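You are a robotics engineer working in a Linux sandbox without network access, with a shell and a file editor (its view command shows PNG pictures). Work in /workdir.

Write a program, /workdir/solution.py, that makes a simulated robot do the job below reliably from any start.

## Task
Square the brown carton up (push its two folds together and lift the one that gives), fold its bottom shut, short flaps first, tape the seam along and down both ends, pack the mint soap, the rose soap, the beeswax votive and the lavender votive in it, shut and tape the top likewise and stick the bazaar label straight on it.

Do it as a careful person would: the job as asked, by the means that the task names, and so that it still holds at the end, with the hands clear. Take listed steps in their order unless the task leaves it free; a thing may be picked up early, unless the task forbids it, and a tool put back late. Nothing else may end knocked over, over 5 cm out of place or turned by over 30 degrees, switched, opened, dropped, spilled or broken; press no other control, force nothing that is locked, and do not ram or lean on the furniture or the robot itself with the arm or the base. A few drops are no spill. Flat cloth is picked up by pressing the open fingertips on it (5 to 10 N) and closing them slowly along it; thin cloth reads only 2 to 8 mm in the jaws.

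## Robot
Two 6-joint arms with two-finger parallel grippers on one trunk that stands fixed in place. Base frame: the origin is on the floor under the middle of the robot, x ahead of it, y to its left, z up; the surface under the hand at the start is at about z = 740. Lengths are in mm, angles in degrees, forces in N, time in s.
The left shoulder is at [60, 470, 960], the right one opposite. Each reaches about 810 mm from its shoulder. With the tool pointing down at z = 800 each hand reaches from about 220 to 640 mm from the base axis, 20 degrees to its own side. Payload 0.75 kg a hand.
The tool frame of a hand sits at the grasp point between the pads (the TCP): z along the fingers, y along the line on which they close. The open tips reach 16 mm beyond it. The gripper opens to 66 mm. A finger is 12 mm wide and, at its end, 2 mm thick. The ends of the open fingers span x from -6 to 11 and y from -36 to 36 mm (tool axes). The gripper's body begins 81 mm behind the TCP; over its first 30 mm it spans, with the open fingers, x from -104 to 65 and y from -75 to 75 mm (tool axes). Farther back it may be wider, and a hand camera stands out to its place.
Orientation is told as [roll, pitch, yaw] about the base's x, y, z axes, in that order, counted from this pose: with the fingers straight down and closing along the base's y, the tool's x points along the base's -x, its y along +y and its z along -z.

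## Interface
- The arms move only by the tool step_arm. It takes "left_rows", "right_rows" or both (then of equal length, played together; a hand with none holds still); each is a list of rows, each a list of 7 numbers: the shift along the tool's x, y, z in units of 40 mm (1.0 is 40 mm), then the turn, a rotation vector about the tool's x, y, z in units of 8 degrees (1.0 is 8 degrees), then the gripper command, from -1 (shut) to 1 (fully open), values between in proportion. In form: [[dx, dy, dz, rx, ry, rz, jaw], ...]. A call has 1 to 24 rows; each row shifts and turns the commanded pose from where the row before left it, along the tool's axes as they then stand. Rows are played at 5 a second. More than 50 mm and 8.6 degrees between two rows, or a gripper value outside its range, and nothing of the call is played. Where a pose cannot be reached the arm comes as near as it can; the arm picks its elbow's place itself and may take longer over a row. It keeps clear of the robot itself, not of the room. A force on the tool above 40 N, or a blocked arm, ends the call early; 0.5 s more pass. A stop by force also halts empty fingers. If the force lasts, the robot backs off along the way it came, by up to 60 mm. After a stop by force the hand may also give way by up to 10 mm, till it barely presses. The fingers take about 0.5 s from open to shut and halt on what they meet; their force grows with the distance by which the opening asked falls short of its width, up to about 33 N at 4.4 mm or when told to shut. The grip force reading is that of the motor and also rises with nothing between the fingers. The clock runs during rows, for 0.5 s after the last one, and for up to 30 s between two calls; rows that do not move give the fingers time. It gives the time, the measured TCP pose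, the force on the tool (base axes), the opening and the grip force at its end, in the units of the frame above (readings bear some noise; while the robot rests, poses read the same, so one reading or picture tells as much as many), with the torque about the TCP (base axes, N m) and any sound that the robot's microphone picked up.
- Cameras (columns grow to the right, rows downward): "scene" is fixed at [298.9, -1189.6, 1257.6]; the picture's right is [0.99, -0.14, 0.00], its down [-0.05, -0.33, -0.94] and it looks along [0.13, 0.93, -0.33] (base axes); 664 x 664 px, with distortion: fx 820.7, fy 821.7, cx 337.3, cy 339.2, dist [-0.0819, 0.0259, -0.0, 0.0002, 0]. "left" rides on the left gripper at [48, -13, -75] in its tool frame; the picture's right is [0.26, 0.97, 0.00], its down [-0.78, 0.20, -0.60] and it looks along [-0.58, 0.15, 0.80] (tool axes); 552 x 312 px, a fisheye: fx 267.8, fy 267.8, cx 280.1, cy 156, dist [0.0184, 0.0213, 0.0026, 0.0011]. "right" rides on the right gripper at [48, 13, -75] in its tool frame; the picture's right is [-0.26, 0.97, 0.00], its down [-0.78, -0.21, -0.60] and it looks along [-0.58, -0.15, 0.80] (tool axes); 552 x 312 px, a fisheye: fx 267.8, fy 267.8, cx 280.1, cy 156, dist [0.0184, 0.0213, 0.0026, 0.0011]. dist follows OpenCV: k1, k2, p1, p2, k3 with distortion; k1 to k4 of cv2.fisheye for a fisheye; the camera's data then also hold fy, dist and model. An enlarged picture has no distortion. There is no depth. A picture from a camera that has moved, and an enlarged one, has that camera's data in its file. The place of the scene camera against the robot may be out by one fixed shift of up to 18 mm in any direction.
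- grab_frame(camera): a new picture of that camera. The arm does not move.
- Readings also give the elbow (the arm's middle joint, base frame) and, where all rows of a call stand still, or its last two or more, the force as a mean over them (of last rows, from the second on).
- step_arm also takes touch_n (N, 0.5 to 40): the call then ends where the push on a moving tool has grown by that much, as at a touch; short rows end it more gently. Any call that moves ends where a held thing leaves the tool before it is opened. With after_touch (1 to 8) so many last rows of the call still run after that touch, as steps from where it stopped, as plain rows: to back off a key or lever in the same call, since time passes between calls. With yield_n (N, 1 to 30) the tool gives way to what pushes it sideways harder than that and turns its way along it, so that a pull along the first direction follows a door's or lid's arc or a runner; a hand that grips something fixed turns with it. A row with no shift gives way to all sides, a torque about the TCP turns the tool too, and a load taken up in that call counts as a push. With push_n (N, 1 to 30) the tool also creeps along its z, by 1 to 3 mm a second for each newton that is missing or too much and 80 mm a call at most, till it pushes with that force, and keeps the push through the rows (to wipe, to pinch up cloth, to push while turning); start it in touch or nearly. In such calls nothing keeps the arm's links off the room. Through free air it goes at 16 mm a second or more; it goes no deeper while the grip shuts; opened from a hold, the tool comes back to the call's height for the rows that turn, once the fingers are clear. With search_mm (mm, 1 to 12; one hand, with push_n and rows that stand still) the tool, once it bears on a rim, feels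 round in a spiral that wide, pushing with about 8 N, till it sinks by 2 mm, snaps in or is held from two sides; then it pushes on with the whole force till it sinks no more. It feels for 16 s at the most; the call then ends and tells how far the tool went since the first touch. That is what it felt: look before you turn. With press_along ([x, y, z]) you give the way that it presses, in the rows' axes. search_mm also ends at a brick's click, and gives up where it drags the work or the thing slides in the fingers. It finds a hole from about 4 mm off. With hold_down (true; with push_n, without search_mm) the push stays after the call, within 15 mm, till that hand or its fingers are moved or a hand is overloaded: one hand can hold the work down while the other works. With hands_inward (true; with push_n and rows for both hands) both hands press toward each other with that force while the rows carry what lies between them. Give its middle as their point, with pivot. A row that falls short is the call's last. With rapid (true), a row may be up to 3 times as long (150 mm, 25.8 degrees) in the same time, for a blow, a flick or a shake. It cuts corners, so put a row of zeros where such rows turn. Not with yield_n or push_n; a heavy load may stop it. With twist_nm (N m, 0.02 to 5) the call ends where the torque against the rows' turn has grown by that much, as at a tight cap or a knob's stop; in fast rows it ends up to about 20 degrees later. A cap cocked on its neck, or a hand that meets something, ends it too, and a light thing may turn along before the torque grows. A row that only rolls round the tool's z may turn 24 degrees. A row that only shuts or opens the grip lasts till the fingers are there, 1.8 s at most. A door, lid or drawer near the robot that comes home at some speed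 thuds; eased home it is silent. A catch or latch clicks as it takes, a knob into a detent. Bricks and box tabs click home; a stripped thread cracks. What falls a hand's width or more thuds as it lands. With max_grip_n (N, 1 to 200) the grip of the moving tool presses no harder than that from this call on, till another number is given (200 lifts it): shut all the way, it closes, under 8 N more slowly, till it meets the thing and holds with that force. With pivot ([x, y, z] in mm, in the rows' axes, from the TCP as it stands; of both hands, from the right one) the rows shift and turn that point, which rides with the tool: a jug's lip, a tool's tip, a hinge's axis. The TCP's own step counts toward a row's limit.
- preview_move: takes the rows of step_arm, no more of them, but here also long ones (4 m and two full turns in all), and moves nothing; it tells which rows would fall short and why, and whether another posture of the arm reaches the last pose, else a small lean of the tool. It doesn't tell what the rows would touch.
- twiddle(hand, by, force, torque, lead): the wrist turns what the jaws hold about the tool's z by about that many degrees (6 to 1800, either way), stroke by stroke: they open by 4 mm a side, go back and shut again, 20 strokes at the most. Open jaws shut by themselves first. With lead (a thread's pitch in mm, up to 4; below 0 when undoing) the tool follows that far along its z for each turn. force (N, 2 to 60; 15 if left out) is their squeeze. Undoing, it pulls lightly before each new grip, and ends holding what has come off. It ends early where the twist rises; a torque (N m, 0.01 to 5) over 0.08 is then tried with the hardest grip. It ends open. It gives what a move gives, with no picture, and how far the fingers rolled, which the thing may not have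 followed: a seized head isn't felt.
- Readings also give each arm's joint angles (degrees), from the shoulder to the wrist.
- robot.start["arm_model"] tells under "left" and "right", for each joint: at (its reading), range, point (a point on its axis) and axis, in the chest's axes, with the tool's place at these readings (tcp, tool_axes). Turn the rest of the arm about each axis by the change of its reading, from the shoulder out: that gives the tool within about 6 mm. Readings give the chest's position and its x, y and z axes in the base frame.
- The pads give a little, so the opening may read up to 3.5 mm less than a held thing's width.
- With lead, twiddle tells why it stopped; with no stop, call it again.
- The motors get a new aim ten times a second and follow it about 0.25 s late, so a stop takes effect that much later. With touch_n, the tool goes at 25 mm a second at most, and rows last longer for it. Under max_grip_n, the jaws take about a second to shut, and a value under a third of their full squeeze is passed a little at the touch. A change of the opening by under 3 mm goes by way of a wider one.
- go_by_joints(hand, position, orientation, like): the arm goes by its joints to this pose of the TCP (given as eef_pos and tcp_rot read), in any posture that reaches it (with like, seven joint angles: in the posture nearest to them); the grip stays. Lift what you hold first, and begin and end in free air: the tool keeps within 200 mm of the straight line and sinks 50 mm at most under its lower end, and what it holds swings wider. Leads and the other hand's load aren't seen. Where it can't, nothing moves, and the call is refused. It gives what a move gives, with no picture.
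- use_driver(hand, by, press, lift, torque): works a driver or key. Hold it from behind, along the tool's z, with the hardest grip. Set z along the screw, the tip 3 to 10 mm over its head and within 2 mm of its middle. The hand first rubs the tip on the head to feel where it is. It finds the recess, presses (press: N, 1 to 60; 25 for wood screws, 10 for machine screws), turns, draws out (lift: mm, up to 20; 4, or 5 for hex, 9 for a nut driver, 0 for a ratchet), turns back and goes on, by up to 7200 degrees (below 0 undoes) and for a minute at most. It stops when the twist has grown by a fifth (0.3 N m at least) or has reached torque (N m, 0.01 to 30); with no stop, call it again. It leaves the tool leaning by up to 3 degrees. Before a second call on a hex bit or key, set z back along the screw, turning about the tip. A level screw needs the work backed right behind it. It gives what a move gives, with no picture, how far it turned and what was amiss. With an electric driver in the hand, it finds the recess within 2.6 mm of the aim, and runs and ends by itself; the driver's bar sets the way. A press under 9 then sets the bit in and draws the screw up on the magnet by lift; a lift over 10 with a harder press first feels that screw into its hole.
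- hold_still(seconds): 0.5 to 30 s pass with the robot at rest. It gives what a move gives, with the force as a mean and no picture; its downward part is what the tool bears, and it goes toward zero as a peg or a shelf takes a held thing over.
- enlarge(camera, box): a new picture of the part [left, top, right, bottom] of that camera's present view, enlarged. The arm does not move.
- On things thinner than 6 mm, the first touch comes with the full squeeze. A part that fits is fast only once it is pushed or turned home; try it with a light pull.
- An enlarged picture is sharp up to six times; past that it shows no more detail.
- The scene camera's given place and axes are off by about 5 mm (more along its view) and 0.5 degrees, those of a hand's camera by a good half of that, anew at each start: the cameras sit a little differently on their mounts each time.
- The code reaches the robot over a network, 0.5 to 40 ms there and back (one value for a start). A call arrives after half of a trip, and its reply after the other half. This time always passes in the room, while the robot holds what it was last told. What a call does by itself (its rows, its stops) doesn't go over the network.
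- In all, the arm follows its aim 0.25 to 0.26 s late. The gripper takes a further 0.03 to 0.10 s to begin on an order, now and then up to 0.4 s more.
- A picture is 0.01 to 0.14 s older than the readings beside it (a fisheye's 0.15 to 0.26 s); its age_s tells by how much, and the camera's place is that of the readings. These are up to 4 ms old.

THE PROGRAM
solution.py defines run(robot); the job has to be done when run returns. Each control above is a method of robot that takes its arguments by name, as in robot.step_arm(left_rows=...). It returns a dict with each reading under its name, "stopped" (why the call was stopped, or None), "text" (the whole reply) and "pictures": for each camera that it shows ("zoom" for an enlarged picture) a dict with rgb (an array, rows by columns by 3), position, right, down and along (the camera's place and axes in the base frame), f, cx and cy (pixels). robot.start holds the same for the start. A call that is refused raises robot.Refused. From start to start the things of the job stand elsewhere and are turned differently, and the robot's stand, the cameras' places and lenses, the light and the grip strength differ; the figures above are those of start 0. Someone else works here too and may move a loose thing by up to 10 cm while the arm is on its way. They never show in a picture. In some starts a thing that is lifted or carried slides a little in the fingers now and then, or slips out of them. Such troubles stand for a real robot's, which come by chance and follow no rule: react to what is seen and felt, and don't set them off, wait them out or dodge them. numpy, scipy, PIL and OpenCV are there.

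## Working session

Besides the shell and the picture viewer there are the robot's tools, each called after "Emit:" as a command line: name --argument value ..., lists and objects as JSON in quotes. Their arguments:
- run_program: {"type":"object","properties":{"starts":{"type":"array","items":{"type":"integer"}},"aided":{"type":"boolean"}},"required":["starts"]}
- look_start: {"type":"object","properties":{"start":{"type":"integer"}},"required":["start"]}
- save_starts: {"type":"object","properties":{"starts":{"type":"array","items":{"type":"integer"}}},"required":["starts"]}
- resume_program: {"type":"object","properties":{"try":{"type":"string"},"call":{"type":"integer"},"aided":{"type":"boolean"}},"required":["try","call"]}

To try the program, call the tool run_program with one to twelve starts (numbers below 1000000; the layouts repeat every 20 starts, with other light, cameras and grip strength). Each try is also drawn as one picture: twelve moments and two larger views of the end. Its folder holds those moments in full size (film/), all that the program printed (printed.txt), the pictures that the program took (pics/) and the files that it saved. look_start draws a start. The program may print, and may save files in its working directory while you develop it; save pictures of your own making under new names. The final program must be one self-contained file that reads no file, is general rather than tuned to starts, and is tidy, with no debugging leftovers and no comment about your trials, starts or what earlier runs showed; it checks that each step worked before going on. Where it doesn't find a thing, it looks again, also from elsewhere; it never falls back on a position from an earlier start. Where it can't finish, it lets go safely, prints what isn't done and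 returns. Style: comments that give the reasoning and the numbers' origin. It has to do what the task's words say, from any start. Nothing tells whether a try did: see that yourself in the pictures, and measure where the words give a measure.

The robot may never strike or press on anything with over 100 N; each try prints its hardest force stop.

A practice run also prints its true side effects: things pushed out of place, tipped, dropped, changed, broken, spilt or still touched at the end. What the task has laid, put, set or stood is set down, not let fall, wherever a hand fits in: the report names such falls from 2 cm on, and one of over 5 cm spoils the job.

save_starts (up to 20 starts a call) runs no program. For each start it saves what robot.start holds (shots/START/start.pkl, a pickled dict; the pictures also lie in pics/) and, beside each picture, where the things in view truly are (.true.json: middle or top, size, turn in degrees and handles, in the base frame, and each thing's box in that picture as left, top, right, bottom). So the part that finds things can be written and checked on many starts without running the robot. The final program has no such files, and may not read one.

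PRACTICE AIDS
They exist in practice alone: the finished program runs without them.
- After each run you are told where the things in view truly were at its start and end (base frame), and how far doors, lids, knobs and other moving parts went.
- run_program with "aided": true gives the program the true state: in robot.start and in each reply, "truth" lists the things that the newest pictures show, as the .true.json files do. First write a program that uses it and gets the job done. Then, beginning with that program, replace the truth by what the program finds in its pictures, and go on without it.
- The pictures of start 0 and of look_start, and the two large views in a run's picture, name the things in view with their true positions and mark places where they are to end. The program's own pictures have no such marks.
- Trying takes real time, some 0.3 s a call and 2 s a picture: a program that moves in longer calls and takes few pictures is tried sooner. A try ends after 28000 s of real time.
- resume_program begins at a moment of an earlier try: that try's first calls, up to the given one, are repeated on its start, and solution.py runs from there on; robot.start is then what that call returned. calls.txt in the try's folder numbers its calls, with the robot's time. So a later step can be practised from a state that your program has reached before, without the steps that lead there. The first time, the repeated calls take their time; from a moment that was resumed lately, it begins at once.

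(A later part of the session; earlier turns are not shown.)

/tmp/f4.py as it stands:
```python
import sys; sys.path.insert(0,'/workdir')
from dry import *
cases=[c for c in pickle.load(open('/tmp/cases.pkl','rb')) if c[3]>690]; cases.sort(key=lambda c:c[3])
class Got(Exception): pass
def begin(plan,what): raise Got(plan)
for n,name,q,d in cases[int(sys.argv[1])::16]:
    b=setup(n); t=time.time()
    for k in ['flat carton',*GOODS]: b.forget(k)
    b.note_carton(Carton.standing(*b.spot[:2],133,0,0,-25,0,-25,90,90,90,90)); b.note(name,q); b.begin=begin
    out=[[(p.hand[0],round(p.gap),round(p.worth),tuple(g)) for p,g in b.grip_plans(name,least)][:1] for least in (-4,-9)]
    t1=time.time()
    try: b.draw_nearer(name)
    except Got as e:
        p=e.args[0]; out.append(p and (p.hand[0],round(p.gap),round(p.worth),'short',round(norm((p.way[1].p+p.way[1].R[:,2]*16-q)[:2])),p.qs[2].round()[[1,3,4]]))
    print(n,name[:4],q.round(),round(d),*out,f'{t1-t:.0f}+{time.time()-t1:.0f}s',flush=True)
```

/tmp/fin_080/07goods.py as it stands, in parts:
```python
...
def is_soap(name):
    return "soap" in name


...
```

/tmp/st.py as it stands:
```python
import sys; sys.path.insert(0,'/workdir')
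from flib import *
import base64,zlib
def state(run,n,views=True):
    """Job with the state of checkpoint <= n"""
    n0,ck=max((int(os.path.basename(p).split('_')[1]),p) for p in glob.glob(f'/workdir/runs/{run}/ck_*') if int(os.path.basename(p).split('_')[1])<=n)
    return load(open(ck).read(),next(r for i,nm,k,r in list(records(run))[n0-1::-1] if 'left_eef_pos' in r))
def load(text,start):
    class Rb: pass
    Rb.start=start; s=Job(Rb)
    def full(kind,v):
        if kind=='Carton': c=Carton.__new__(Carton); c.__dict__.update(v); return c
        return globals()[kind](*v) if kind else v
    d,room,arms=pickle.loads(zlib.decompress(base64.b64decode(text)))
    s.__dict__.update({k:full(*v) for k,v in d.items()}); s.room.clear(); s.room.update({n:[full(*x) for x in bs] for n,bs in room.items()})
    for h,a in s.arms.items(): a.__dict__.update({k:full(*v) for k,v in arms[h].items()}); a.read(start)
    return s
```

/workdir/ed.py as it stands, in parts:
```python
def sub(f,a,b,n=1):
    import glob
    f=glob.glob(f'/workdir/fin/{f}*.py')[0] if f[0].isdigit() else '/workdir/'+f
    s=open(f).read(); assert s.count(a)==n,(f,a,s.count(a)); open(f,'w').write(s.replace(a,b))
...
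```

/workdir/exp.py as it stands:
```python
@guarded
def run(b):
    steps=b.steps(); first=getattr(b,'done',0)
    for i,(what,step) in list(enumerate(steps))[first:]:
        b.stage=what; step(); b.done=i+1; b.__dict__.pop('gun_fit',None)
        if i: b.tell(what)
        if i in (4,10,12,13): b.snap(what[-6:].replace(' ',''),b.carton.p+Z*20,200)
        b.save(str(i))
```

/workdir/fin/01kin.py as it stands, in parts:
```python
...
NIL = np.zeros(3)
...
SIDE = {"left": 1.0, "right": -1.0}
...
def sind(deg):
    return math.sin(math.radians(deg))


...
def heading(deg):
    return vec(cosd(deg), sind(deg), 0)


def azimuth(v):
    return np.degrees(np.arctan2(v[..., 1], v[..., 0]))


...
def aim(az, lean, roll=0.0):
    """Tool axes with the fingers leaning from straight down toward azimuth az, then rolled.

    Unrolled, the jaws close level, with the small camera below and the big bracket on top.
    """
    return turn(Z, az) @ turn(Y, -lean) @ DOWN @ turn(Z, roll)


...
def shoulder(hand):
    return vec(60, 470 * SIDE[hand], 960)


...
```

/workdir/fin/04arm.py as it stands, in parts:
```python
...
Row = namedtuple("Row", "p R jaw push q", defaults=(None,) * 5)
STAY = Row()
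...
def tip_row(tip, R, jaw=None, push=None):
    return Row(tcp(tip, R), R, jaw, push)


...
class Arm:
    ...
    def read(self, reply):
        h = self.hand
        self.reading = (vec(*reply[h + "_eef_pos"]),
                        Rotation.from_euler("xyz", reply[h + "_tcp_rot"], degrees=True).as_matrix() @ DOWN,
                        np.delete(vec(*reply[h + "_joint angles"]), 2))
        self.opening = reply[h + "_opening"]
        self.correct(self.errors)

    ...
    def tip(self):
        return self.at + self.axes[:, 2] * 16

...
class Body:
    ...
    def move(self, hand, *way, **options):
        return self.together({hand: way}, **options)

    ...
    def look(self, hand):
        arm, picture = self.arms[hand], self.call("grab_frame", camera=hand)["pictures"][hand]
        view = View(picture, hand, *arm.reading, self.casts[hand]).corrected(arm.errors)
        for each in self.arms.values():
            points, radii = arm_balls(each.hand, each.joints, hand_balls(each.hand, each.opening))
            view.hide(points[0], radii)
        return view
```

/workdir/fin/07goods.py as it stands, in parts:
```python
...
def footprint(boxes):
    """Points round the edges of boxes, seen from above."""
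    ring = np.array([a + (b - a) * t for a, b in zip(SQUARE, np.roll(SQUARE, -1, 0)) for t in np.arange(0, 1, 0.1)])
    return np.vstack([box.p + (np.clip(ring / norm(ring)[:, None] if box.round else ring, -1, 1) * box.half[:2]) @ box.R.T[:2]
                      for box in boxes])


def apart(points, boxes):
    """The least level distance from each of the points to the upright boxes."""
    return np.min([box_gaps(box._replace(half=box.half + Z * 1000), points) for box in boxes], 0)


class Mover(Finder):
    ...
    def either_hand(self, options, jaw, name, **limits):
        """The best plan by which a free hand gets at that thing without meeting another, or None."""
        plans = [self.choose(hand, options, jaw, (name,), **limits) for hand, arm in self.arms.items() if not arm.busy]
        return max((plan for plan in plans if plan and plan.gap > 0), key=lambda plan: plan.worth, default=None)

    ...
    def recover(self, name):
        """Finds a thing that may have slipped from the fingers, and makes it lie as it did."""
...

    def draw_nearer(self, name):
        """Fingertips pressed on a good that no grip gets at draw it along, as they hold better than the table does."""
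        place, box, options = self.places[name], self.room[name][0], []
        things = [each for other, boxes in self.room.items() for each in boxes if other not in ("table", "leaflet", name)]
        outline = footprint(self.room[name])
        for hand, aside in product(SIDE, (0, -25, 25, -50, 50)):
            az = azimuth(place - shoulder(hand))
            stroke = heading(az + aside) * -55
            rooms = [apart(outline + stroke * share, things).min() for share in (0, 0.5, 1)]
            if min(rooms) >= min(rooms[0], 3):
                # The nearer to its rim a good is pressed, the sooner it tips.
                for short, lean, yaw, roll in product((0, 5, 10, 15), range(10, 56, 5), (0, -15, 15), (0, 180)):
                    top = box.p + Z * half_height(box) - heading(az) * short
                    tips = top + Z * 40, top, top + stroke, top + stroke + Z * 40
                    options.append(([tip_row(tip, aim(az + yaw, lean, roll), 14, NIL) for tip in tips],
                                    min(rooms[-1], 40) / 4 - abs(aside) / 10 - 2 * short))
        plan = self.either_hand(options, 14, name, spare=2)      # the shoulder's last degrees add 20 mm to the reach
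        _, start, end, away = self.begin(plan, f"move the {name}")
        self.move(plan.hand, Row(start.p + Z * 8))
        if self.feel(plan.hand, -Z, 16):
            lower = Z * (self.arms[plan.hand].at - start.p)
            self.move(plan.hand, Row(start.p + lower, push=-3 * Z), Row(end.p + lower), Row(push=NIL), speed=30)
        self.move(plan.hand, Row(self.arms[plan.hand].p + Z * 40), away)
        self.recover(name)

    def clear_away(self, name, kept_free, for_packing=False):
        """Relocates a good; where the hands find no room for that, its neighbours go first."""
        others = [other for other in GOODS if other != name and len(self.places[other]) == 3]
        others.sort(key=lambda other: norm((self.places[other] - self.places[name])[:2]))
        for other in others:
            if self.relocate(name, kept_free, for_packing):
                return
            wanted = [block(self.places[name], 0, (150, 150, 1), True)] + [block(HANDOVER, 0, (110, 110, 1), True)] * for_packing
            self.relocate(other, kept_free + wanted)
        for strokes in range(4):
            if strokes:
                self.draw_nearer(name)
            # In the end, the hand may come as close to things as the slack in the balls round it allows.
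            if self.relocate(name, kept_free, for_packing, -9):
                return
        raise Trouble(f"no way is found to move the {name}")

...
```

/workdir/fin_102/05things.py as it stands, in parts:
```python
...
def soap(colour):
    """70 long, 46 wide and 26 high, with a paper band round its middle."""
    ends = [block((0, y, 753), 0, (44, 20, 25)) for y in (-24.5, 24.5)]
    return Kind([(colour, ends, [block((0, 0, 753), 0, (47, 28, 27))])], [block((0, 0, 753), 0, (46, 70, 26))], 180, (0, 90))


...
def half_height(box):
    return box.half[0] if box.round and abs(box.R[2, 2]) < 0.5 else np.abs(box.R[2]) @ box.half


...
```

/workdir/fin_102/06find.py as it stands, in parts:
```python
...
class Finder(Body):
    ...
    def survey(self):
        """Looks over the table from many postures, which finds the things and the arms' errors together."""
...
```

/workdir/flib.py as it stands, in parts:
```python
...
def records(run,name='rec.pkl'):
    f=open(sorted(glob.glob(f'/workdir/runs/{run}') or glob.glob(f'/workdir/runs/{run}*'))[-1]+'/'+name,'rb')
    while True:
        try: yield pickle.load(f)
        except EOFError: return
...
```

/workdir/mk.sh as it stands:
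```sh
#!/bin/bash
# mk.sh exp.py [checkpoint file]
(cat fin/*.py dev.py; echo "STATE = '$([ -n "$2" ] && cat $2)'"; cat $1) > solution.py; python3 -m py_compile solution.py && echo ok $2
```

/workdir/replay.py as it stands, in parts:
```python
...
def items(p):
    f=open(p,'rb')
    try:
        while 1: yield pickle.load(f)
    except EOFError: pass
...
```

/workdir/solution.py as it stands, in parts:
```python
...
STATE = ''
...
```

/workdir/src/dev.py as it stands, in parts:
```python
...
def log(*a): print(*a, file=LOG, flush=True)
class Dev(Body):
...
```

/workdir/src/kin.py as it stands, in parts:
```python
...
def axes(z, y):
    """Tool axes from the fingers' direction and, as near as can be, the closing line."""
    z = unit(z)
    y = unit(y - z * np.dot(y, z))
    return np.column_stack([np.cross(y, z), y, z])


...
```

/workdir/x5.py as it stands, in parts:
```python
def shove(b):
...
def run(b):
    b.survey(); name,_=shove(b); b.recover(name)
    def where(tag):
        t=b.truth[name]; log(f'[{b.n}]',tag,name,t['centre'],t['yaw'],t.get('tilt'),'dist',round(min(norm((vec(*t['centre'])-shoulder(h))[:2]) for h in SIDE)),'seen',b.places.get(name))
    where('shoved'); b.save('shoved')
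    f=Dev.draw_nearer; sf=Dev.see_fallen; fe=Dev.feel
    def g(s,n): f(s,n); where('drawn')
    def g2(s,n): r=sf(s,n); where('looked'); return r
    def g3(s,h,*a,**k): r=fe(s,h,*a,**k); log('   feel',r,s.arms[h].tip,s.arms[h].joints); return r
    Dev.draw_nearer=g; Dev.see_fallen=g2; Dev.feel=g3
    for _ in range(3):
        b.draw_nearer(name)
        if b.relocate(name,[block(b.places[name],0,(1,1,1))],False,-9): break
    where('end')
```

Emit:
run_program --starts '[1004,1005,1017,1018]' --aided true

```text
start 1004: the program ran to its end; ended at 303 s after 128 calls; force stops 0; side effects: none; picture: runs/104_start1004/film.png
truly, at the start (base frame, mm): brown carton middle [424.0, -181.0, 742.0], turned -81.0 degrees; mint soap middle [400.0, 5.0, 753.0], turned -169.0 degrees; brown carton inside top [379.0, -188.0, 818.0], turned -81.0 degrees; rose soap middle [498.0, 144.0, 753.0], turned 17.0 degrees; beeswax votive middle [362.0, 176.0, 758.0], turned 75.0 degrees; lavender votive middle [588.0, -55.0, 758.0], turned 166.0 degrees; bazaar label middle [591.0, 126.0, 815.0], turned -84.0 degrees; brown carton left wall middle [418.0, -146.0, 748.0], turned to 2.0 degrees (shut 90.0, open 0.0); brown carton back wall middle [446.0, -329.0, 751.0], turned to 178.0 degrees (shut 90.0, open 0.0); brown carton front bottom flap middle [336.0, -194.0, 742.0], turned to 0.0 degrees (shut 90.0, open 0.0); brown carton left bottom flap middle [334.0, -159.0, 748.0], turned to 0.0 degrees (shut 90.0, open 0.0); brown carton front top flap middle [511.0, -168.0, 742.0], turned to 0.0 degrees (shut 90.0, open 0.0); brown carton left top flap middle [502.0, -134.0, 748.0], turned to 0.0 degrees (shut 90.0, open 0.0); brown carton back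 bottom flap middle [358.0, -342.0, 751.0], turned to 0.0 degrees (shut 90.0, open 0.0); brown carton back top flap middle [534.0, -316.0, 751.0], turned to 0.0 degrees (shut 90.0, open 0.0); red tape gun middle [557.0, -495.0, 769.0], turned 11.0 degrees
truly, at the end (base frame, mm): brown carton middle [424.0, -181.0, 742.0], turned -81.0 degrees; mint soap middle [400.0, 5.0, 753.0], turned -169.0 degrees; brown carton inside top [379.0, -188.0, 818.0], turned -81.0 degrees; rose soap middle [498.0, 144.0, 753.0], turned 17.0 degrees; beeswax votive middle [362.0, 176.0, 758.0], turned 75.0 degrees; lavender votive middle [649.0, -10.0, 758.0], turned 171.0 degrees; bazaar label middle [591.0, 126.0, 815.0], turned -84.0 degrees; brown carton left top flap middle [502.0, -134.0, 748.0], turned to 0.0 degrees (shut 90.0, open 0.0); brown carton front top flap middle [511.0, -168.0, 742.0], turned to 0.0 degrees (shut 90.0, open 0.0); leaflet middle [866.0, 6.0, 873.0], turned -85.0 degrees; label feeder middle [616.0, 129.0, 777.0], turned -84.0 degrees; brown carton left wall middle [418.0, -146.0, 748.0], turned to 2.0 degrees (shut 90.0, open 0.0); brown carton back top flap middle [534.0, -316.0, 751.0], turned to 0.0 degrees (shut 90.0, open 0.0); brown carton back wall middle [446.0, -329.0, 751.0], turned to 178.0 degrees (shut 90.0, open 0.0); brown carton left bottom flap middle [334.0, -159.0, 748.0], turned to 0.0 degrees (shut 90.0, open 0.0); brown carton front bottom flap middle [336.0, -194.0, 742.0], turned to 0.0 degrees (shut 90.0, open 0.0)
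truly, parts that move: brown carton left wall turns from 90 (shut) to 0 (open) degrees: 2 at the start, 2 to 2 on the way, 2 at the end; brown carton back wall turns from 90 (shut) to 0 (open) degrees: 178 at the start, 178 to 178 on the way, 178 at the end; brown carton front bottom flap turns from 90 (shut) to 0 (open) degrees: 0 at the start, 0 to 0 on the way, 0 at the end; brown carton left bottom flap turns from 90 (shut) to 0 (open) degrees: 0 at the start, 0 to 0 on the way, 0 at the end; brown carton front top flap turns from 90 (shut) to 0 (open) degrees: 0 at the start, 0 to 0 on the way, 0 at the end; brown carton left top flap turns from 90 (shut) to 0 (open) degrees: 0 at the start, 0 to 0 on the way, 0 at the end; brown carton back bottom flap turns from 90 (shut) to 0 (open) degrees: 0 at the start, 0 to 0 on the way, 0 at the end; brown carton back top flap turns from 90 (shut) to 0 (open) degrees: 0 at the start, 0 to 0 on the way, 0 at the end

start 1005: the program ran to its end; ended at 258 s after 117 calls; force stops 0; side effects: none; picture: runs/104_start1005/film.png
truly, at the start (base frame, mm): brown carton middle [430.0, -169.0, 742.0], turned -91.0 degrees; mint soap middle [305.0, 54.0, 753.0], turned 81.0 degrees; brown carton inside top [386.0, -168.0, 818.0], turned -91.0 degrees; rose soap middle [446.0, 185.0, 753.0], turned 91.0 degrees; beeswax votive middle [422.0, 37.0, 758.0], turned -78.0 degrees; lavender votive middle [557.0, -18.0, 758.0], turned 31.0 degrees; bazaar label middle [574.0, 112.0, 815.0], turned -99.0 degrees; brown carton left bottom flap middle [346.0, -132.0, 748.0], turned to 0.0 degrees (shut 90.0, open 0.0); brown carton front bottom flap middle [341.0, -167.0, 742.0], turned to 0.0 degrees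 (shut 90.0, open 0.0); brown carton left wall middle [431.0, -134.0, 748.0], turned to 2.0 degrees (shut 90.0, open 0.0); brown carton back bottom flap middle [338.0, -317.0, 751.0], turned to 0.0 degrees (shut 90.0, open 0.0); brown carton back wall middle [426.0, -319.0, 751.0], turned to 178.0 degrees (shut 90.0, open 0.0); brown carton left top flap middle [516.0, -136.0, 748.0], turned to 0.0 degrees (shut 90.0, open 0.0); brown carton front top flap middle [519.0, -172.0, 742.0], turned to 0.0 degrees (shut 90.0, open 0.0); label feeder middle [599.0, 108.0, 777.0], turned -99.0 degrees; brown carton right bottom flap middle [341.0, -352.0, 744.0], turned to -0.0 degrees (shut 90.0, open 0.0)
truly, at the end (base frame, mm): mint soap middle [305.0, 54.0, 753.0], turned 81.0 degrees; brown carton inside top [386.0, -168.0, 818.0], turned -91.0 degrees; rose soap middle [446.0, 185.0, 753.0], turned 91.0 degrees; beeswax votive middle [422.0, 37.0, 758.0], turned -78.0 degrees; lavender votive middle [615.0, 21.0, 758.0], turned 55.0 degrees; bazaar label middle [574.0, 112.0, 815.0], turned -99.0 degrees; label feeder middle [599.0, 108.0, 777.0], turned -99.0 degrees; leaflet middle [849.0, 4.0, 873.0], turned -91.0 degrees; brown carton left top flap middle [516.0, -136.0, 748.0], turned to 0.0 degrees (shut 90.0, open 0.0); brown carton right bottom flap middle [341.0, -352.0, 744.0], turned to -0.0 degrees (shut 90.0, open 0.0); brown carton back bottom flap middle [338.0, -317.0, 751.0], turned to 0.0 degrees (shut 90.0, open 0.0); brown carton right wall middle [426.0, -354.0, 744.0], turned to 2.0 degrees (shut 90.0, open 0.0); brown carton front top flap middle [519.0, -172.0, 742.0], turned to 0.0 degrees (shut 90.0, open 0.0); brown carton left wall middle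 [431.0, -134.0, 748.0], turned to 2.0 degrees (shut 90.0, open 0.0); brown carton back wall middle [426.0, -319.0, 751.0], turned to 178.0 degrees (shut 90.0, open 0.0); brown carton right top flap middle [510.0, -356.0, 744.0], turned to -0.0 degrees (shut 90.0, open 0.0)
truly, parts that move: brown carton left bottom flap turns from 90 (shut) to 0 (open) degrees: 0 at the start, 0 to 0 on the way, 0 at the end; brown carton front bottom flap turns from 90 (shut) to 0 (open) degrees: 0 at the start, 0 to 0 on the way, 0 at the end; brown carton left wall turns from 90 (shut) to 0 (open) degrees: 2 at the start, 2 to 2 on the way, 2 at the end; brown carton back bottom flap turns from 90 (shut) to 0 (open) degrees: 0 at the start, 0 to 0 on the way, 0 at the end; brown carton back wall turns from 90 (shut) to 0 (open) degrees: 178 at the start, 178 to 178 on the way, 178 at the end; brown carton left top flap turns from 90 (shut) to 0 (open) degrees: 0 at the start, 0 to 0 on the way, 0 at the end; brown carton front top flap turns from 90 (shut) to 0 (open) degrees: 0 at the start, 0 to 0 on the way, 0 at the end; brown carton right bottom flap turns from 90 (shut) to 0 (open) degrees: -0 at the start, -0 to -0 on the way, -0 at the end

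start 1017: the program ran to its end; ended at 231 s after 109 calls; force stops 0; side effects: none; picture: runs/104_start1017/film.png
truly, at the start (base frame, mm): brown carton middle [391.0, -79.0, 742.0], turned -80.0 degrees; mint soap middle [576.0, 30.0, 753.0], turned 157.0 degrees; brown carton inside top [347.0, -86.0, 818.0], turned -80.0 degrees; rose soap middle [450.0, 274.0, 753.0], turned -162.0 degrees; beeswax votive middle [380.0, 184.0, 758.0], turned 60.0 degrees; lavender votive middle [396.0, 111.0, 758.0], turned -87.0 degrees; bazaar label middle [593.0, 203.0, 815.0], turned -71.0 degrees; brown carton left bottom flap middle [302.0, -59.0, 748.0], turned to 0.0 degrees (shut 90.0, open 0.0); brown carton front bottom flap middle [304.0, -94.0, 742.0], turned to 0.0 degrees (shut 90.0, open 0.0); brown carton left wall middle [385.0, -44.0, 748.0], turned to 2.0 degrees (shut 90.0, open 0.0); brown carton back bottom flap middle [329.0, -242.0, 751.0], turned to 0.0 degrees (shut 90.0, open 0.0); label feeder middle [618.0, 212.0, 777.0], turned -71.0 degrees; brown carton back wall middle [417.0, -227.0, 751.0], turned to 178.0 degrees (shut 90.0, open 0.0); brown carton left top flap middle [469.0, -30.0, 748.0], turned to 0.0 degrees (shut 90.0, open 0.0); brown carton front top flap middle [479.0, -64.0, 742.0], turned to 0.0 degrees (shut 90.0, open 0.0); brown carton back top flap middle [504.0, -212.0, 751.0], turned to 0.0 degrees (shut 90.0, open 0.0)
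truly, at the end (base frame, mm): brown carton middle [391.0, -79.0, 742.0], turned -80.0 degrees; mint soap middle [291.0, 103.0, 753.0], turned -165.0 degrees; brown carton inside top [347.0, -86.0, 818.0], turned -80.0 degrees; rose soap middle [450.0, 274.0, 753.0], turned -162.0 degrees; beeswax votive middle [380.0, 184.0, 758.0], turned 60.0 degrees; lavender votive middle [396.0, 111.0, 758.0], turned -87.0 degrees; bazaar label middle [593.0, 203.0, 815.0], turned -71.0 degrees; brown carton left bottom flap middle [302.0, -59.0, 748.0], turned to 0.0 degrees (shut 90.0, open 0.0); brown carton left wall middle [385.0, -44.0, 748.0], turned to 2.0 degrees (shut 90.0, open 0.0); brown carton front bottom flap middle [304.0, -94.0, 742.0], turned to 0.0 degrees (shut 90.0, open 0.0); brown carton left top flap middle [469.0, -30.0, 748.0], turned to 0.0 degrees (shut 90.0, open 0.0); brown carton right bottom flap middle [339.0, -276.0, 744.0], turned to -0.0 degrees (shut 90.0, open 0.0); brown carton back bottom flap middle [329.0, -242.0, 751.0], turned to 0.0 degrees (shut 90.0, open 0.0); brown carton front top flap middle [479.0, -64.0, 742.0], turned to 0.0 degrees (shut 90.0, open 0.0); brown carton back wall middle [417.0, -227.0, 751.0], turned to 178.0 degrees (shut 90.0, open 0.0); red tape gun middle [554.0, -413.0, 769.0], turned 16.0 degrees
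truly, parts that move: brown carton left bottom flap turns from 90 (shut) to 0 (open) degrees: 0 at the start, 0 to 0 on the way, 0 at the end; brown carton front bottom flap turns from 90 (shut) to 0 (open) degrees: 0 at the start, 0 to 0 on the way, 0 at the end; brown carton left wall turns from 90 (shut) to 0 (open) degrees: 2 at the start, 2 to 2 on the way, 2 at the end; brown carton back bottom flap turns from 90 (shut) to 0 (open) degrees: 0 at the start, 0 to 0 on the way, 0 at the end; brown carton back wall turns from 90 (shut) to 0 (open) degrees: 178 at the start, 178 to 178 on the way, 178 at the end; brown carton left top flap turns from 90 (shut) to 0 (open) degrees: 0 at the start, 0 to 0 on the way, 0 at the end; brown carton front top flap turns from 90 (shut) to 0 (open) degrees: 0 at the start, 0 to 0 on the way, 0 at the end; brown carton back top flap turns from 90 (shut) to 0 (open) degrees: 0 at the start, 0 to 0 on the way, 0 at the end

start 1018: the program ran to its end; ended at 273 s after 123 calls; force stops 0; side effects: bazaar lilac is still touched; picture: runs/104_start1018/film.png
truly, at the start (base frame, mm): brown carton middle [393.0, -150.0, 742.0], turned -86.0 degrees; mint soap middle [375.0, 32.0, 753.0], turned 33.0 degrees; brown carton inside top [348.0, -153.0, 818.0], turned -86.0 degrees; rose soap middle [478.0, 136.0, 753.0], turned -128.0 degrees; beeswax votive middle [554.0, 19.0, 758.0], turned -124.0 degrees; lavender votive middle [617.0, -90.0, 758.0], turned 57.0 degrees; bazaar label middle [586.0, 134.0, 815.0], turned -86.0 degrees; brown carton left bottom flap middle [306.0, -121.0, 748.0], turned to 0.0 degrees (shut 90.0, open 0.0); brown carton front bottom flap middle [304.0, -156.0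, 742.0], turned to 0.0 degrees (shut 90.0, open 0.0); brown carton left wall middle [390.0, -115.0, 748.0], turned to 2.0 degrees (shut 90.0, open 0.0); brown carton left top flap middle [475.0, -109.0, 748.0], turned to 0.0 degrees (shut 90.0, open 0.0); brown carton back bottom flap middle [315.0, -306.0, 751.0], turned to 0.0 degrees (shut 90.0, open 0.0); brown carton front top flap middle [481.0, -144.0, 742.0], turned to 0.0 degrees (shut 90.0, open 0.0); brown carton back wall middle [403.0, -300.0, 751.0], turned to 178.0 degrees (shut 90.0, open 0.0); brown carton back top flap middle [492.0, -293.0, 751.0], turned to 0.0 degrees (shut 90.0, open 0.0); label feeder middle [612.0, 136.0, 777.0], turned -86.0 degrees
truly, at the end (base frame, mm): brown carton middle [393.0, -150.0, 742.0], turned -86.0 degrees; mint soap middle [375.0, 32.0, 753.0], turned 33.0 degrees; brown carton inside top [348.0, -153.0, 818.0], turned -86.0 degrees; rose soap middle [478.0, 136.0, 753.0], turned -128.0 degrees; beeswax votive middle [554.0, 19.0, 758.0], turned -124.0 degrees; lavender votive middle [680.0, -50.0, 758.0], turned 60.0 degrees; bazaar label middle [586.0, 134.0, 815.0], turned -86.0 degrees; leaflet middle [838.0, -77.0, 873.0], turned -99.0 degrees; label feeder middle [612.0, 136.0, 777.0], turned -86.0 degrees; brown carton left top flap middle [475.0, -109.0, 748.0], turned to 0.0 degrees (shut 90.0, open 0.0); brown carton front top flap middle [481.0, -144.0, 742.0], turned to 0.0 degrees (shut 90.0, open 0.0); brown carton left wall middle [390.0, -115.0, 748.0], turned to 2.0 degrees (shut 90.0, open 0.0); brown carton back top flap middle [492.0, -293.0, 751.0], turned to 0.0 degrees (shut 90.0, open 0.0); brown carton back wall middle [403.0,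 -300.0, 751.0], turned to 178.0 degrees (shut 90.0, open 0.0); brown carton left bottom flap middle [306.0, -121.0, 748.0], turned to 0.0 degrees (shut 90.0, open 0.0); brown carton front bottom flap middle [304.0, -156.0, 742.0], turned to 0.0 degrees (shut 90.0, open 0.0)
truly, parts that move: brown carton left bottom flap turns from 90 (shut) to 0 (open) degrees: 0 at the start, 0 to 0 on the way, 0 at the end; brown carton front bottom flap turns from 90 (shut) to 0 (open) degrees: 0 at the start, 0 to 0 on the way, 0 at the end; brown carton left wall turns from 90 (shut) to 0 (open) degrees: 2 at the start, 2 to 2 on the way, 2 at the end; brown carton left top flap turns from 90 (shut) to 0 (open) degrees: 0 at the start, 0 to 0 on the way, 0 at the end; brown carton back bottom flap turns from 90 (shut) to 0 (open) degrees: 0 at the start, 0 to 0 on the way, 0 at the end; brown carton front top flap turns from 90 (shut) to 0 (open) degrees: 0 at the start, 0 to 0 on the way, 0 at the end; brown carton back wall turns from 90 (shut) to 0 (open) degrees: 178 at the start, 178 to 178 on the way, 178 at the end; brown carton back top flap turns from 90 (shut) to 0 (open) degrees: 0 at the start, 0 to 0 on the way, 0 at the end
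```

```bash
cd /workdir; cat fin_102/*.py > solution.py; for d in runs/104_*; do echo == $d; cut -c1-170 $d/log.txt; done
```

```text
== runs/104_start1004
[63] shoved lavender votive [649.0, -10.0, 758.0] 171.0 0 dist 747 seen [651.9 -13.2 268.3]
   feel True [649.1 -13.5 782.5] [ 42.3  67.   46.  -51.1  20.6  60.8]
[82] looked lavender votive [649.0, -10.0, 758.0] 171.0 0 dist 747 seen [651.9 -13.2 268.3]
[82] drawn lavender votive [649.0, -10.0, 758.0] 171.0 0 dist 747 seen [651.6 -12.  268.9]
   feel True [648.5 -11.9 782.5] [ 42.4  67.   46.4 -52.6  19.8  62.2]
[107] looked lavender votive [649.0, -10.0, 758.0] 171.0 0 dist 747 seen [651.6 -12.  268.9]
[107] drawn lavender votive [649.0, -10.0, 758.0] 171.0 0 dist 747 seen [651.9 -12.6 267.7]
   feel True [647.6 -12.4 782.5] [ 42.4  66.7  46.9 -52.1  19.9  61.2]
[128] looked lavender votive [649.0, -10.0, 758.0] 171.0 0 dist 747 seen [651.9 -12.6 267.7]
[128] drawn lavender votive [649.0, -10.0, 758.0] 171.0 0 dist 747 seen [651.  -12.  269.9]
[128] end lavender votive [649.0, -10.0, 758.0] 171.0 0 dist 747 seen [651.  -12.  269.9]
== runs/104_start1005
[62] shoved lavender votive [615.0, 21.0, 758.0] 55.0 0 dist 714 seen [613.2  18.6 265.7]
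   feel True [614.7  20.2 782.5] [ 37.5  67.2  42.8  34.8  25.3 -44.4]
[79] looked lavender votive [615.0, 21.0, 758.0] 55.0 0 dist 714 seen [613.2  18.6 265.7]
[79] drawn lavender votive [615.0, 21.0, 758.0] 55.0 0 dist 714 seen [613.   18.1 268.7]
   feel True [615.7  19.1 782.3] [ 37.3  67.1  42.9  35.4  25.3 -44.5]
[96] looked lavender votive [615.0, 21.0, 758.0] 55.0 0 dist 714 seen [613.   18.1 268.7]
[96] drawn lavender votive [615.0, 21.0, 758.0] 55.0 0 dist 714 seen [613.2  19.1 271.4]
   feel True [614.4  23.2 782.5] [ 37.6  67.4  42.7  36.2  24.6 -45.5]
[117] looked lavender votive [615.0, 21.0, 758.0] 55.0 0 dist 714 seen [613.2  19.1 271.4]
[117] drawn lavender votive [615.0, 21.0, 758.0] 55.0 0 dist 714 seen [612.7  19.3 270.2]
[117] end lavender votive [615.0, 21.0, 758.0] 55.0 0 dist 714 seen [612.7  19.3 270.2]
== runs/104_start1017
   [47] left shove: gap 3 worth 119 az -40 lean 45
[61] shoved mint soap [630.0, -19.0, 753.0] 140.0 0 dist 727 seen [631.7 -20.6 319.6]
   feel True [633.8 -18.8 773. ] [ 41.9  66.4  43.6 -28.4  28.3  38.4]
[82] looked mint soap [580.0, -12.0, 753.0] 139.0 0 dist 693 seen [631.7 -20.6 319.6]
[82] drawn mint soap [580.0, -12.0, 753.0] 139.0 0 dist 693 seen [582.1 -13.5 318.2]
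   [91] right set the mint soap down: gap 25 worth -3 az 105 lean 40
   feel True [288.6 116.1 757.6] [ 59.6  52.9  72.1  52.4  35.5 -84.3]
[109] end mint soap [291.0, 103.0, 753.0] -165.0 0 dist 434 seen [293.8 102.7  14.1]
== runs/104_start1018
  [39] SHORT right row 13 (row 13: the arm can't take that pose from this posture; short by 4.0 mm and 3.0 de
[62] shoved lavender votive [680.0, -50.0, 758.0] 60.0 0 dist 749 seen [681.5 -43.5 266.5]
   feel True [676.1 -48.  782.7] [ 38.7  67.2  45.6 -51.   19.8  60.4]
[87] looked lavender votive [680.0, -50.0, 758.0] 60.0 0 dist 749 seen [681.5 -43.5 266.5]
[87] drawn lavender votive [680.0, -50.0, 758.0] 60.0 0 dist 749 seen [682.1 -42.5 267.3]
   feel True [677.  -44.5 782.7] [ 39.1  68.2  43.6 -49.7  21.1  59. ]
[110] looked lavender votive [680.0, -50.0, 758.0] 60.0 0 dist 749 seen [682.1 -42.5 267.3]
[110] drawn lavender votive [680.0, -50.0, 758.0] 60.0 0 dist 749 seen [682.3 -42.2 267.3]
[121] TROUBLE  the right arm cannot reach [662. -52. 775.] that way
```

```bash
cd /tmp; cat > f6.py <<'E'
from st import *
for run,a,b in (('104_start1004',66,77),('104_start1017',66,77)):
    s=state(run,70); print(run)
    for i,nm,k,r in records(run):
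        if a<=i<=b and nm=='step_arm':
            h='left' if 'left_rows' in k else 'right'; arm=s.arms[h]; arm.read(r); print(i,h,len(k[h+'_rows']),arm.tip.round(1),r[h+'_wrist_force'],r[h+'_opening'],r.get('heard'))
E
python3 f6.py; ls /workdir/runs/104_start1004
```

```text
104_start1004
66 right 3 [648.1 -14.6 782.9] [-8.5, -9.4, 6.2] 14.1 None
67 right 1 [648.8 -14.  782.5] [-8.4, -7.9, 6.6] 14.1 None
68 right 1 [649.1 -13.5 782.6] [-7.5, -8.3, 8.4] 14.1 None
69 right 1 [649.1 -13.5 782.5] [7.4, 8.3, -4.6] 14.1 None
70 right 12 [591.6  -7.1 772.7] [6.8, 6.9, -8.5] 14.1 None
71 right 5 [592.6  -4.2 811.9] [1.1, 1.4, 0.4] 14.1 None
72 right 24 [631.7 -95.9 903.5] [14.8, 5.9, -4.2] 65.9 None
73 right 4 [ 643.  -100.7  942. ] [9.0, 5.0, -3.5] 65.9 None
75 right 24 [581.8 -78.2 865.2] [-9.8, -6.0, 0.4] 65.9 None
76 right 24 [587.4 -56.6 906.3] [-2.4, -2.8, 2.1] 65.9 None
77 right 5 [583.7 -41.  926.2] [-7.8, -11.4, 0.8] 65.9 None
104_start1017
66 right 3 [632.5 -19.9 779.4] [-8.9, -9.4, 4.2] 13.7 None
67 right 1 [632.7 -20.5 775.6] [-8.6, -9.3, 5.0] 13.7 None
68 right 1 [632.7 -20.3 773.3] [-7.9, -9.1, 3.9] 13.7 None
69 right 1 [633.8 -19.  773.3] [-2.9, -2.3, 3.5] 13.7 None
70 right 1 [634.2 -18.4 773.1] [-7.7, -8.2, 6.9] 13.7 None
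71 right 1 [633.8 -18.8 773. ] [12.5, 11.4, -3.1] 13.7 None
72 right 13 [580.4 -14.4 773.2] [9.4, 9.7, -3.8] 13.7 None
73 right 5 [575.3  -9.5 804.4] [-3.4, -4.1, 1.3] 13.7 None
74 left 24 [ 388.   160.4 1065.1] [8.3, -4.4, 2.3] 65.9 None
75 left 8 [ 320.   236.  1079.7] [5.5, -4.0, 1.4] 65.9 None
76 right 24 [614.8 -99.6 917.6] [15.0, 6.6, -4.5] 66.2 None
77 right 3 [ 623.5 -108.2  940.8] [14.6, 5.2, -4.8] 66.2 None
calls.txt
ck_63_shoved.txt
film
film.png
log.txt
pics
printed.txt
rec.pkl
solution.py
views.pkl
```

```bash
cd /workdir; cat > /tmp/e1.py <<'E'
from ed import *
t=open('fin/07goods.py').read(); a=t.index('    def draw_nearer'); b=t.index('    def clear_away')
sub('07',t[a:b],'''    def draw_nearer(self, name):
        """Presses on a good that no grip gets at and draws it over the table, toward the hand's shoulder."""
        box, outline, options = self.room[name][0], footprint(self.room[name]), []
        things = [each for other, boxes in self.room.items() for each in boxes if other not in ("table", "leaflet", name)]
        # The fingers' edges hold on a soap. A votive needs the upper finger's pad, with the lower finger in front of it.
        jaw, rolls, shorts = (14, (0, 180), (0, 8, 15)) if is_soap(name) else (40, (90, -90), (4, 9, 14))
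        for hand, aside in product(SIDE, (0, -25, 25, -50, 50)):
            az = azimuth(box.p - shoulder(hand))
            stroke = heading(az + aside) * -55
            rooms = [apart(outline + stroke * share, things).min() for share in (0, 0.5, 1)]
            if min(rooms) >= min(rooms[0], 3):
                for short, lean, yaw, roll in product(shorts, range(10, 56, 5), (0, -15, 15), rolls):
                    R = aim(az + yaw, lean, roll)
                    top = box.p + Z * half_height(box) - heading(az) * short - R[:, 1] * sind(roll) * jaw / 2
                    way = [tip_row(tip, R, jaw, NIL) for tip in (top + Z * 50, top, top + stroke, top + stroke + Z * 50)]
                    # The nearer to its rim a good is pressed, the sooner it tips.
                    options.append((way, min(rooms[-1], 40) / 4 - abs(aside) / 4 - 2 * short))
        plan = self.either_hand(options, jaw, name, spare=2)      # the shoulder's last degrees add 20 mm to the reach
        _, start, end, away = self.begin(plan, f"move the {name}")
        self.move(plan.hand, start, Row(push=-4 * Z), STAY, Row(end.p), STAY, Row(push=NIL), away, speed=30)
        self.recover(name)

''')
E
PYTHONPATH=. python3 /tmp/e1.py; python3 - <<'E'
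from flib import *
print(aim(0,50,90)[:,1],aim(0,50,-90)[:,1])
E
timeout 40 python3 /tmp/f4.py 8 | cut -c1-30,60-250 | tail -7
```

```text
[0.6 0.  0.8] [-0.6  0.  -0.8]
18 lave [650. -57.  57.] 721 [15, -8))] ('r', 20, 11, 'short', 20, array([ 65., -17.,  40.])) 1+1s
2 lave [695. 114.  20.] 728 []
18 lave [629.   8.  57.] 733 [9, array([67.,  0., 32.])) 1+1s
12 lave [657.  31. 103.] 741 [4, array([ 67., -21.,  35.])) 1+1s
2 lave [644.   2.  20.] 748 [], array([ 67., -41.,  23.])) 1+1s
13 lave [717. 101. 173.] 754 [
13 lave [684.  22. 173.] 768 [27, array([68.,  0., 17.])) 1+1s
```

```bash
cd /workdir; python3 - <<'E'
t=open('x5.py').read()
t=t.replace("    b.survey(); name,_=shove(b); b.recover(name)\n","    name='lavender votive'\n    if not STATE: b.survey(); name,_=shove(b); b.recover(name)\n")
t=t.replace("    for _ in range(3):\n","""    mv=Dev.move
    def m(s,h,*w,**k):
        if len(w)==7:
            mv(s,h,*w[:3],**k); a=s.arms[h]; log('  pressed',h,a.tip,a.axes[:,2]); cv2.imwrite(f'p{s.n}.png',s.look(h).rgb[...,::-1]); mv(s,h,*w[3:5],**k); log('  pulled',a.tip); cv2.imwrite(f'p{s.n}.png',s.look(h).rgb[...,::-1]); return mv(s,h,*w[5:],**k)
        return mv(s,h,*w,**k)
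    Dev.move=m
    for _ in range(2):
""")
open('x5.py','w').write(t)
E
./mk.sh x5.py runs/104_start1004/ck_63_shoved.txt
```

```text
ok runs/104_start1004/ck_63_shoved.txt
```

Emit:
resume_program --try "104_start1004" --call 63 --aided true

```text
start 1004: the program ran to its end; ended at 234 s after 33 calls; force stops 0; side effects: none; picture: runs/105_start1004/film.png
truly, at the start (base frame, mm): brown carton middle [424.0, -181.0, 742.0], turned -81.0 degrees; mint soap middle [400.0, 5.0, 753.0], turned -169.0 degrees; brown carton inside top [379.0, -188.0, 818.0], turned -81.0 degrees; rose soap middle [498.0, 144.0, 753.0], turned 17.0 degrees; beeswax votive middle [362.0, 176.0, 758.0], turned 75.0 degrees; lavender votive middle [588.0, -55.0, 758.0], turned 166.0 degrees; bazaar label middle [591.0, 126.0, 815.0], turned -84.0 degrees; brown carton left wall middle [418.0, -146.0, 748.0], turned to 2.0 degrees (shut 90.0, open 0.0); brown carton back wall middle [446.0, -329.0, 751.0], turned to 178.0 degrees (shut 90.0, open 0.0); brown carton front bottom flap middle [336.0, -194.0, 742.0], turned to 0.0 degrees (shut 90.0, open 0.0); brown carton left bottom flap middle [334.0, -159.0, 748.0], turned to 0.0 degrees (shut 90.0, open 0.0); brown carton front top flap middle [511.0, -168.0, 742.0], turned to 0.0 degrees (shut 90.0, open 0.0); brown carton left top flap middle [502.0, -134.0, 748.0], turned to 0.0 degrees (shut 90.0, open 0.0); brown carton back bottom flap middle [358.0, -342.0, 751.0], turned to 0.0 degrees (shut 90.0, open 0.0); brown carton back top flap middle [534.0, -316.0, 751.0], turned to 0.0 degrees (shut 90.0, open 0.0); red tape gun middle [557.0, -495.0, 769.0], turned 11.0 degrees
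truly, at the end (base frame, mm): brown carton middle [424.0, -181.0, 742.0], turned -81.0 degrees; mint soap middle [400.0, 5.0, 753.0], turned -169.0 degrees; brown carton inside top [379.0, -188.0, 818.0], turned -81.0 degrees; rose soap middle [498.0, 144.0, 753.0], turned 17.0 degrees; beeswax votive middle [362.0, 176.0, 758.0], turned 75.0 degrees; lavender votive middle [652.0, -7.0, 758.0], turned 171.0 degrees; bazaar label middle [591.0, 126.0, 815.0], turned -84.0 degrees; brown carton left top flap middle [502.0, -134.0, 748.0], turned to 0.0 degrees (shut 90.0, open 0.0); brown carton front top flap middle [511.0, -168.0, 742.0], turned to 0.0 degrees (shut 90.0, open 0.0); leaflet middle [866.0, 6.0, 873.0], turned -85.0 degrees; label feeder middle [616.0, 129.0, 777.0], turned -84.0 degrees; brown carton left wall middle [418.0, -146.0, 748.0], turned to 2.0 degrees (shut 90.0, open 0.0); brown carton back top flap middle [534.0, -316.0, 751.0], turned to 0.0 degrees (shut 90.0, open 0.0); brown carton back wall middle [446.0, -329.0, 751.0], turned to 178.0 degrees (shut 90.0, open 0.0); brown carton left bottom flap middle [334.0, -159.0, 748.0], turned to 0.0 degrees (shut 90.0, open 0.0); brown carton front bottom flap middle [336.0, -194.0, 742.0], turned to 0.0 degrees (shut 90.0, open 0.0)
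truly, parts that move: brown carton left wall turns from 90 (shut) to 0 (open) degrees: 2 at the start, 2 to 2 on the way, 2 at the end; brown carton back wall turns from 90 (shut) to 0 (open) degrees: 178 at the start, 178 to 178 on the way, 178 at the end; brown carton front bottom flap turns from 90 (shut) to 0 (open) degrees: 0 at the start, 0 to 0 on the way, 0 at the end; brown carton left bottom flap turns from 90 (shut) to 0 (open) degrees: 0 at the start, 0 to 0 on the way, 0 at the end; brown carton front top flap turns from 90 (shut) to 0 (open) degrees: 0 at the start, 0 to 0 on the way, 0 at the end; brown carton left top flap turns from 90 (shut) to 0 (open) degrees: 0 at the start, 0 to 0 on the way, 0 at the end; brown carton back bottom flap turns from 90 (shut) to 0 (open) degrees: 0 at the start, 0 to 0 on the way, 0 at the end; brown carton back top flap turns from 90 (shut) to 0 (open) degrees: 0 at the start, 0 to 0 on the way, 0 at the end
```

```bash
cd /workdir; cat fin_102/*.py > solution.py; for d in runs/105_*; do echo == $d; cut -c1-170 $d/log.txt; done; python3 - <<'E'
import cv2,numpy as np,glob
fs=sorted(glob.glob('/workdir/runs/105*/p[0-9]*.png'))[:2]
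cv2.imwrite('/tmp/m105.png',np.hstack([cv2.imread(f) for f in fs]))
E
```

```text
== runs/105_start1004
[63] shoved lavender votive [649.0, -10.0, 758.0] 171.0 0 dist 747 seen [651.9 -13.2 268.3]
  pressed right [639.7 -24.3 759.3] [ 0.5  0.6 -0.6]
  pulled [598.4 -60.7 756. ]
[79] looked lavender votive [649.0, -9.0, 758.0] 170.0 0 dist 748 seen [651.9 -13.2 268.3]
[79] drawn lavender votive [649.0, -9.0, 758.0] 170.0 0 dist 748 seen [652.4 -11.3 267.1]
  pressed right [641.1 -23.7 759.2] [ 0.5  0.6 -0.6]
  pulled [597.6 -58.5 755.8]
[96] looked lavender votive [652.0, -7.0, 758.0] 171.0 0 dist 752 seen [652.4 -11.3 267.1]
[96] drawn lavender votive [652.0, -7.0, 758.0] 171.0 0 dist 752 seen [655.  -10.  270.2]
[96] end lavender votive [652.0, -7.0, 758.0] 171.0 0 dist 752 seen [655.  -10.  270.2]
```

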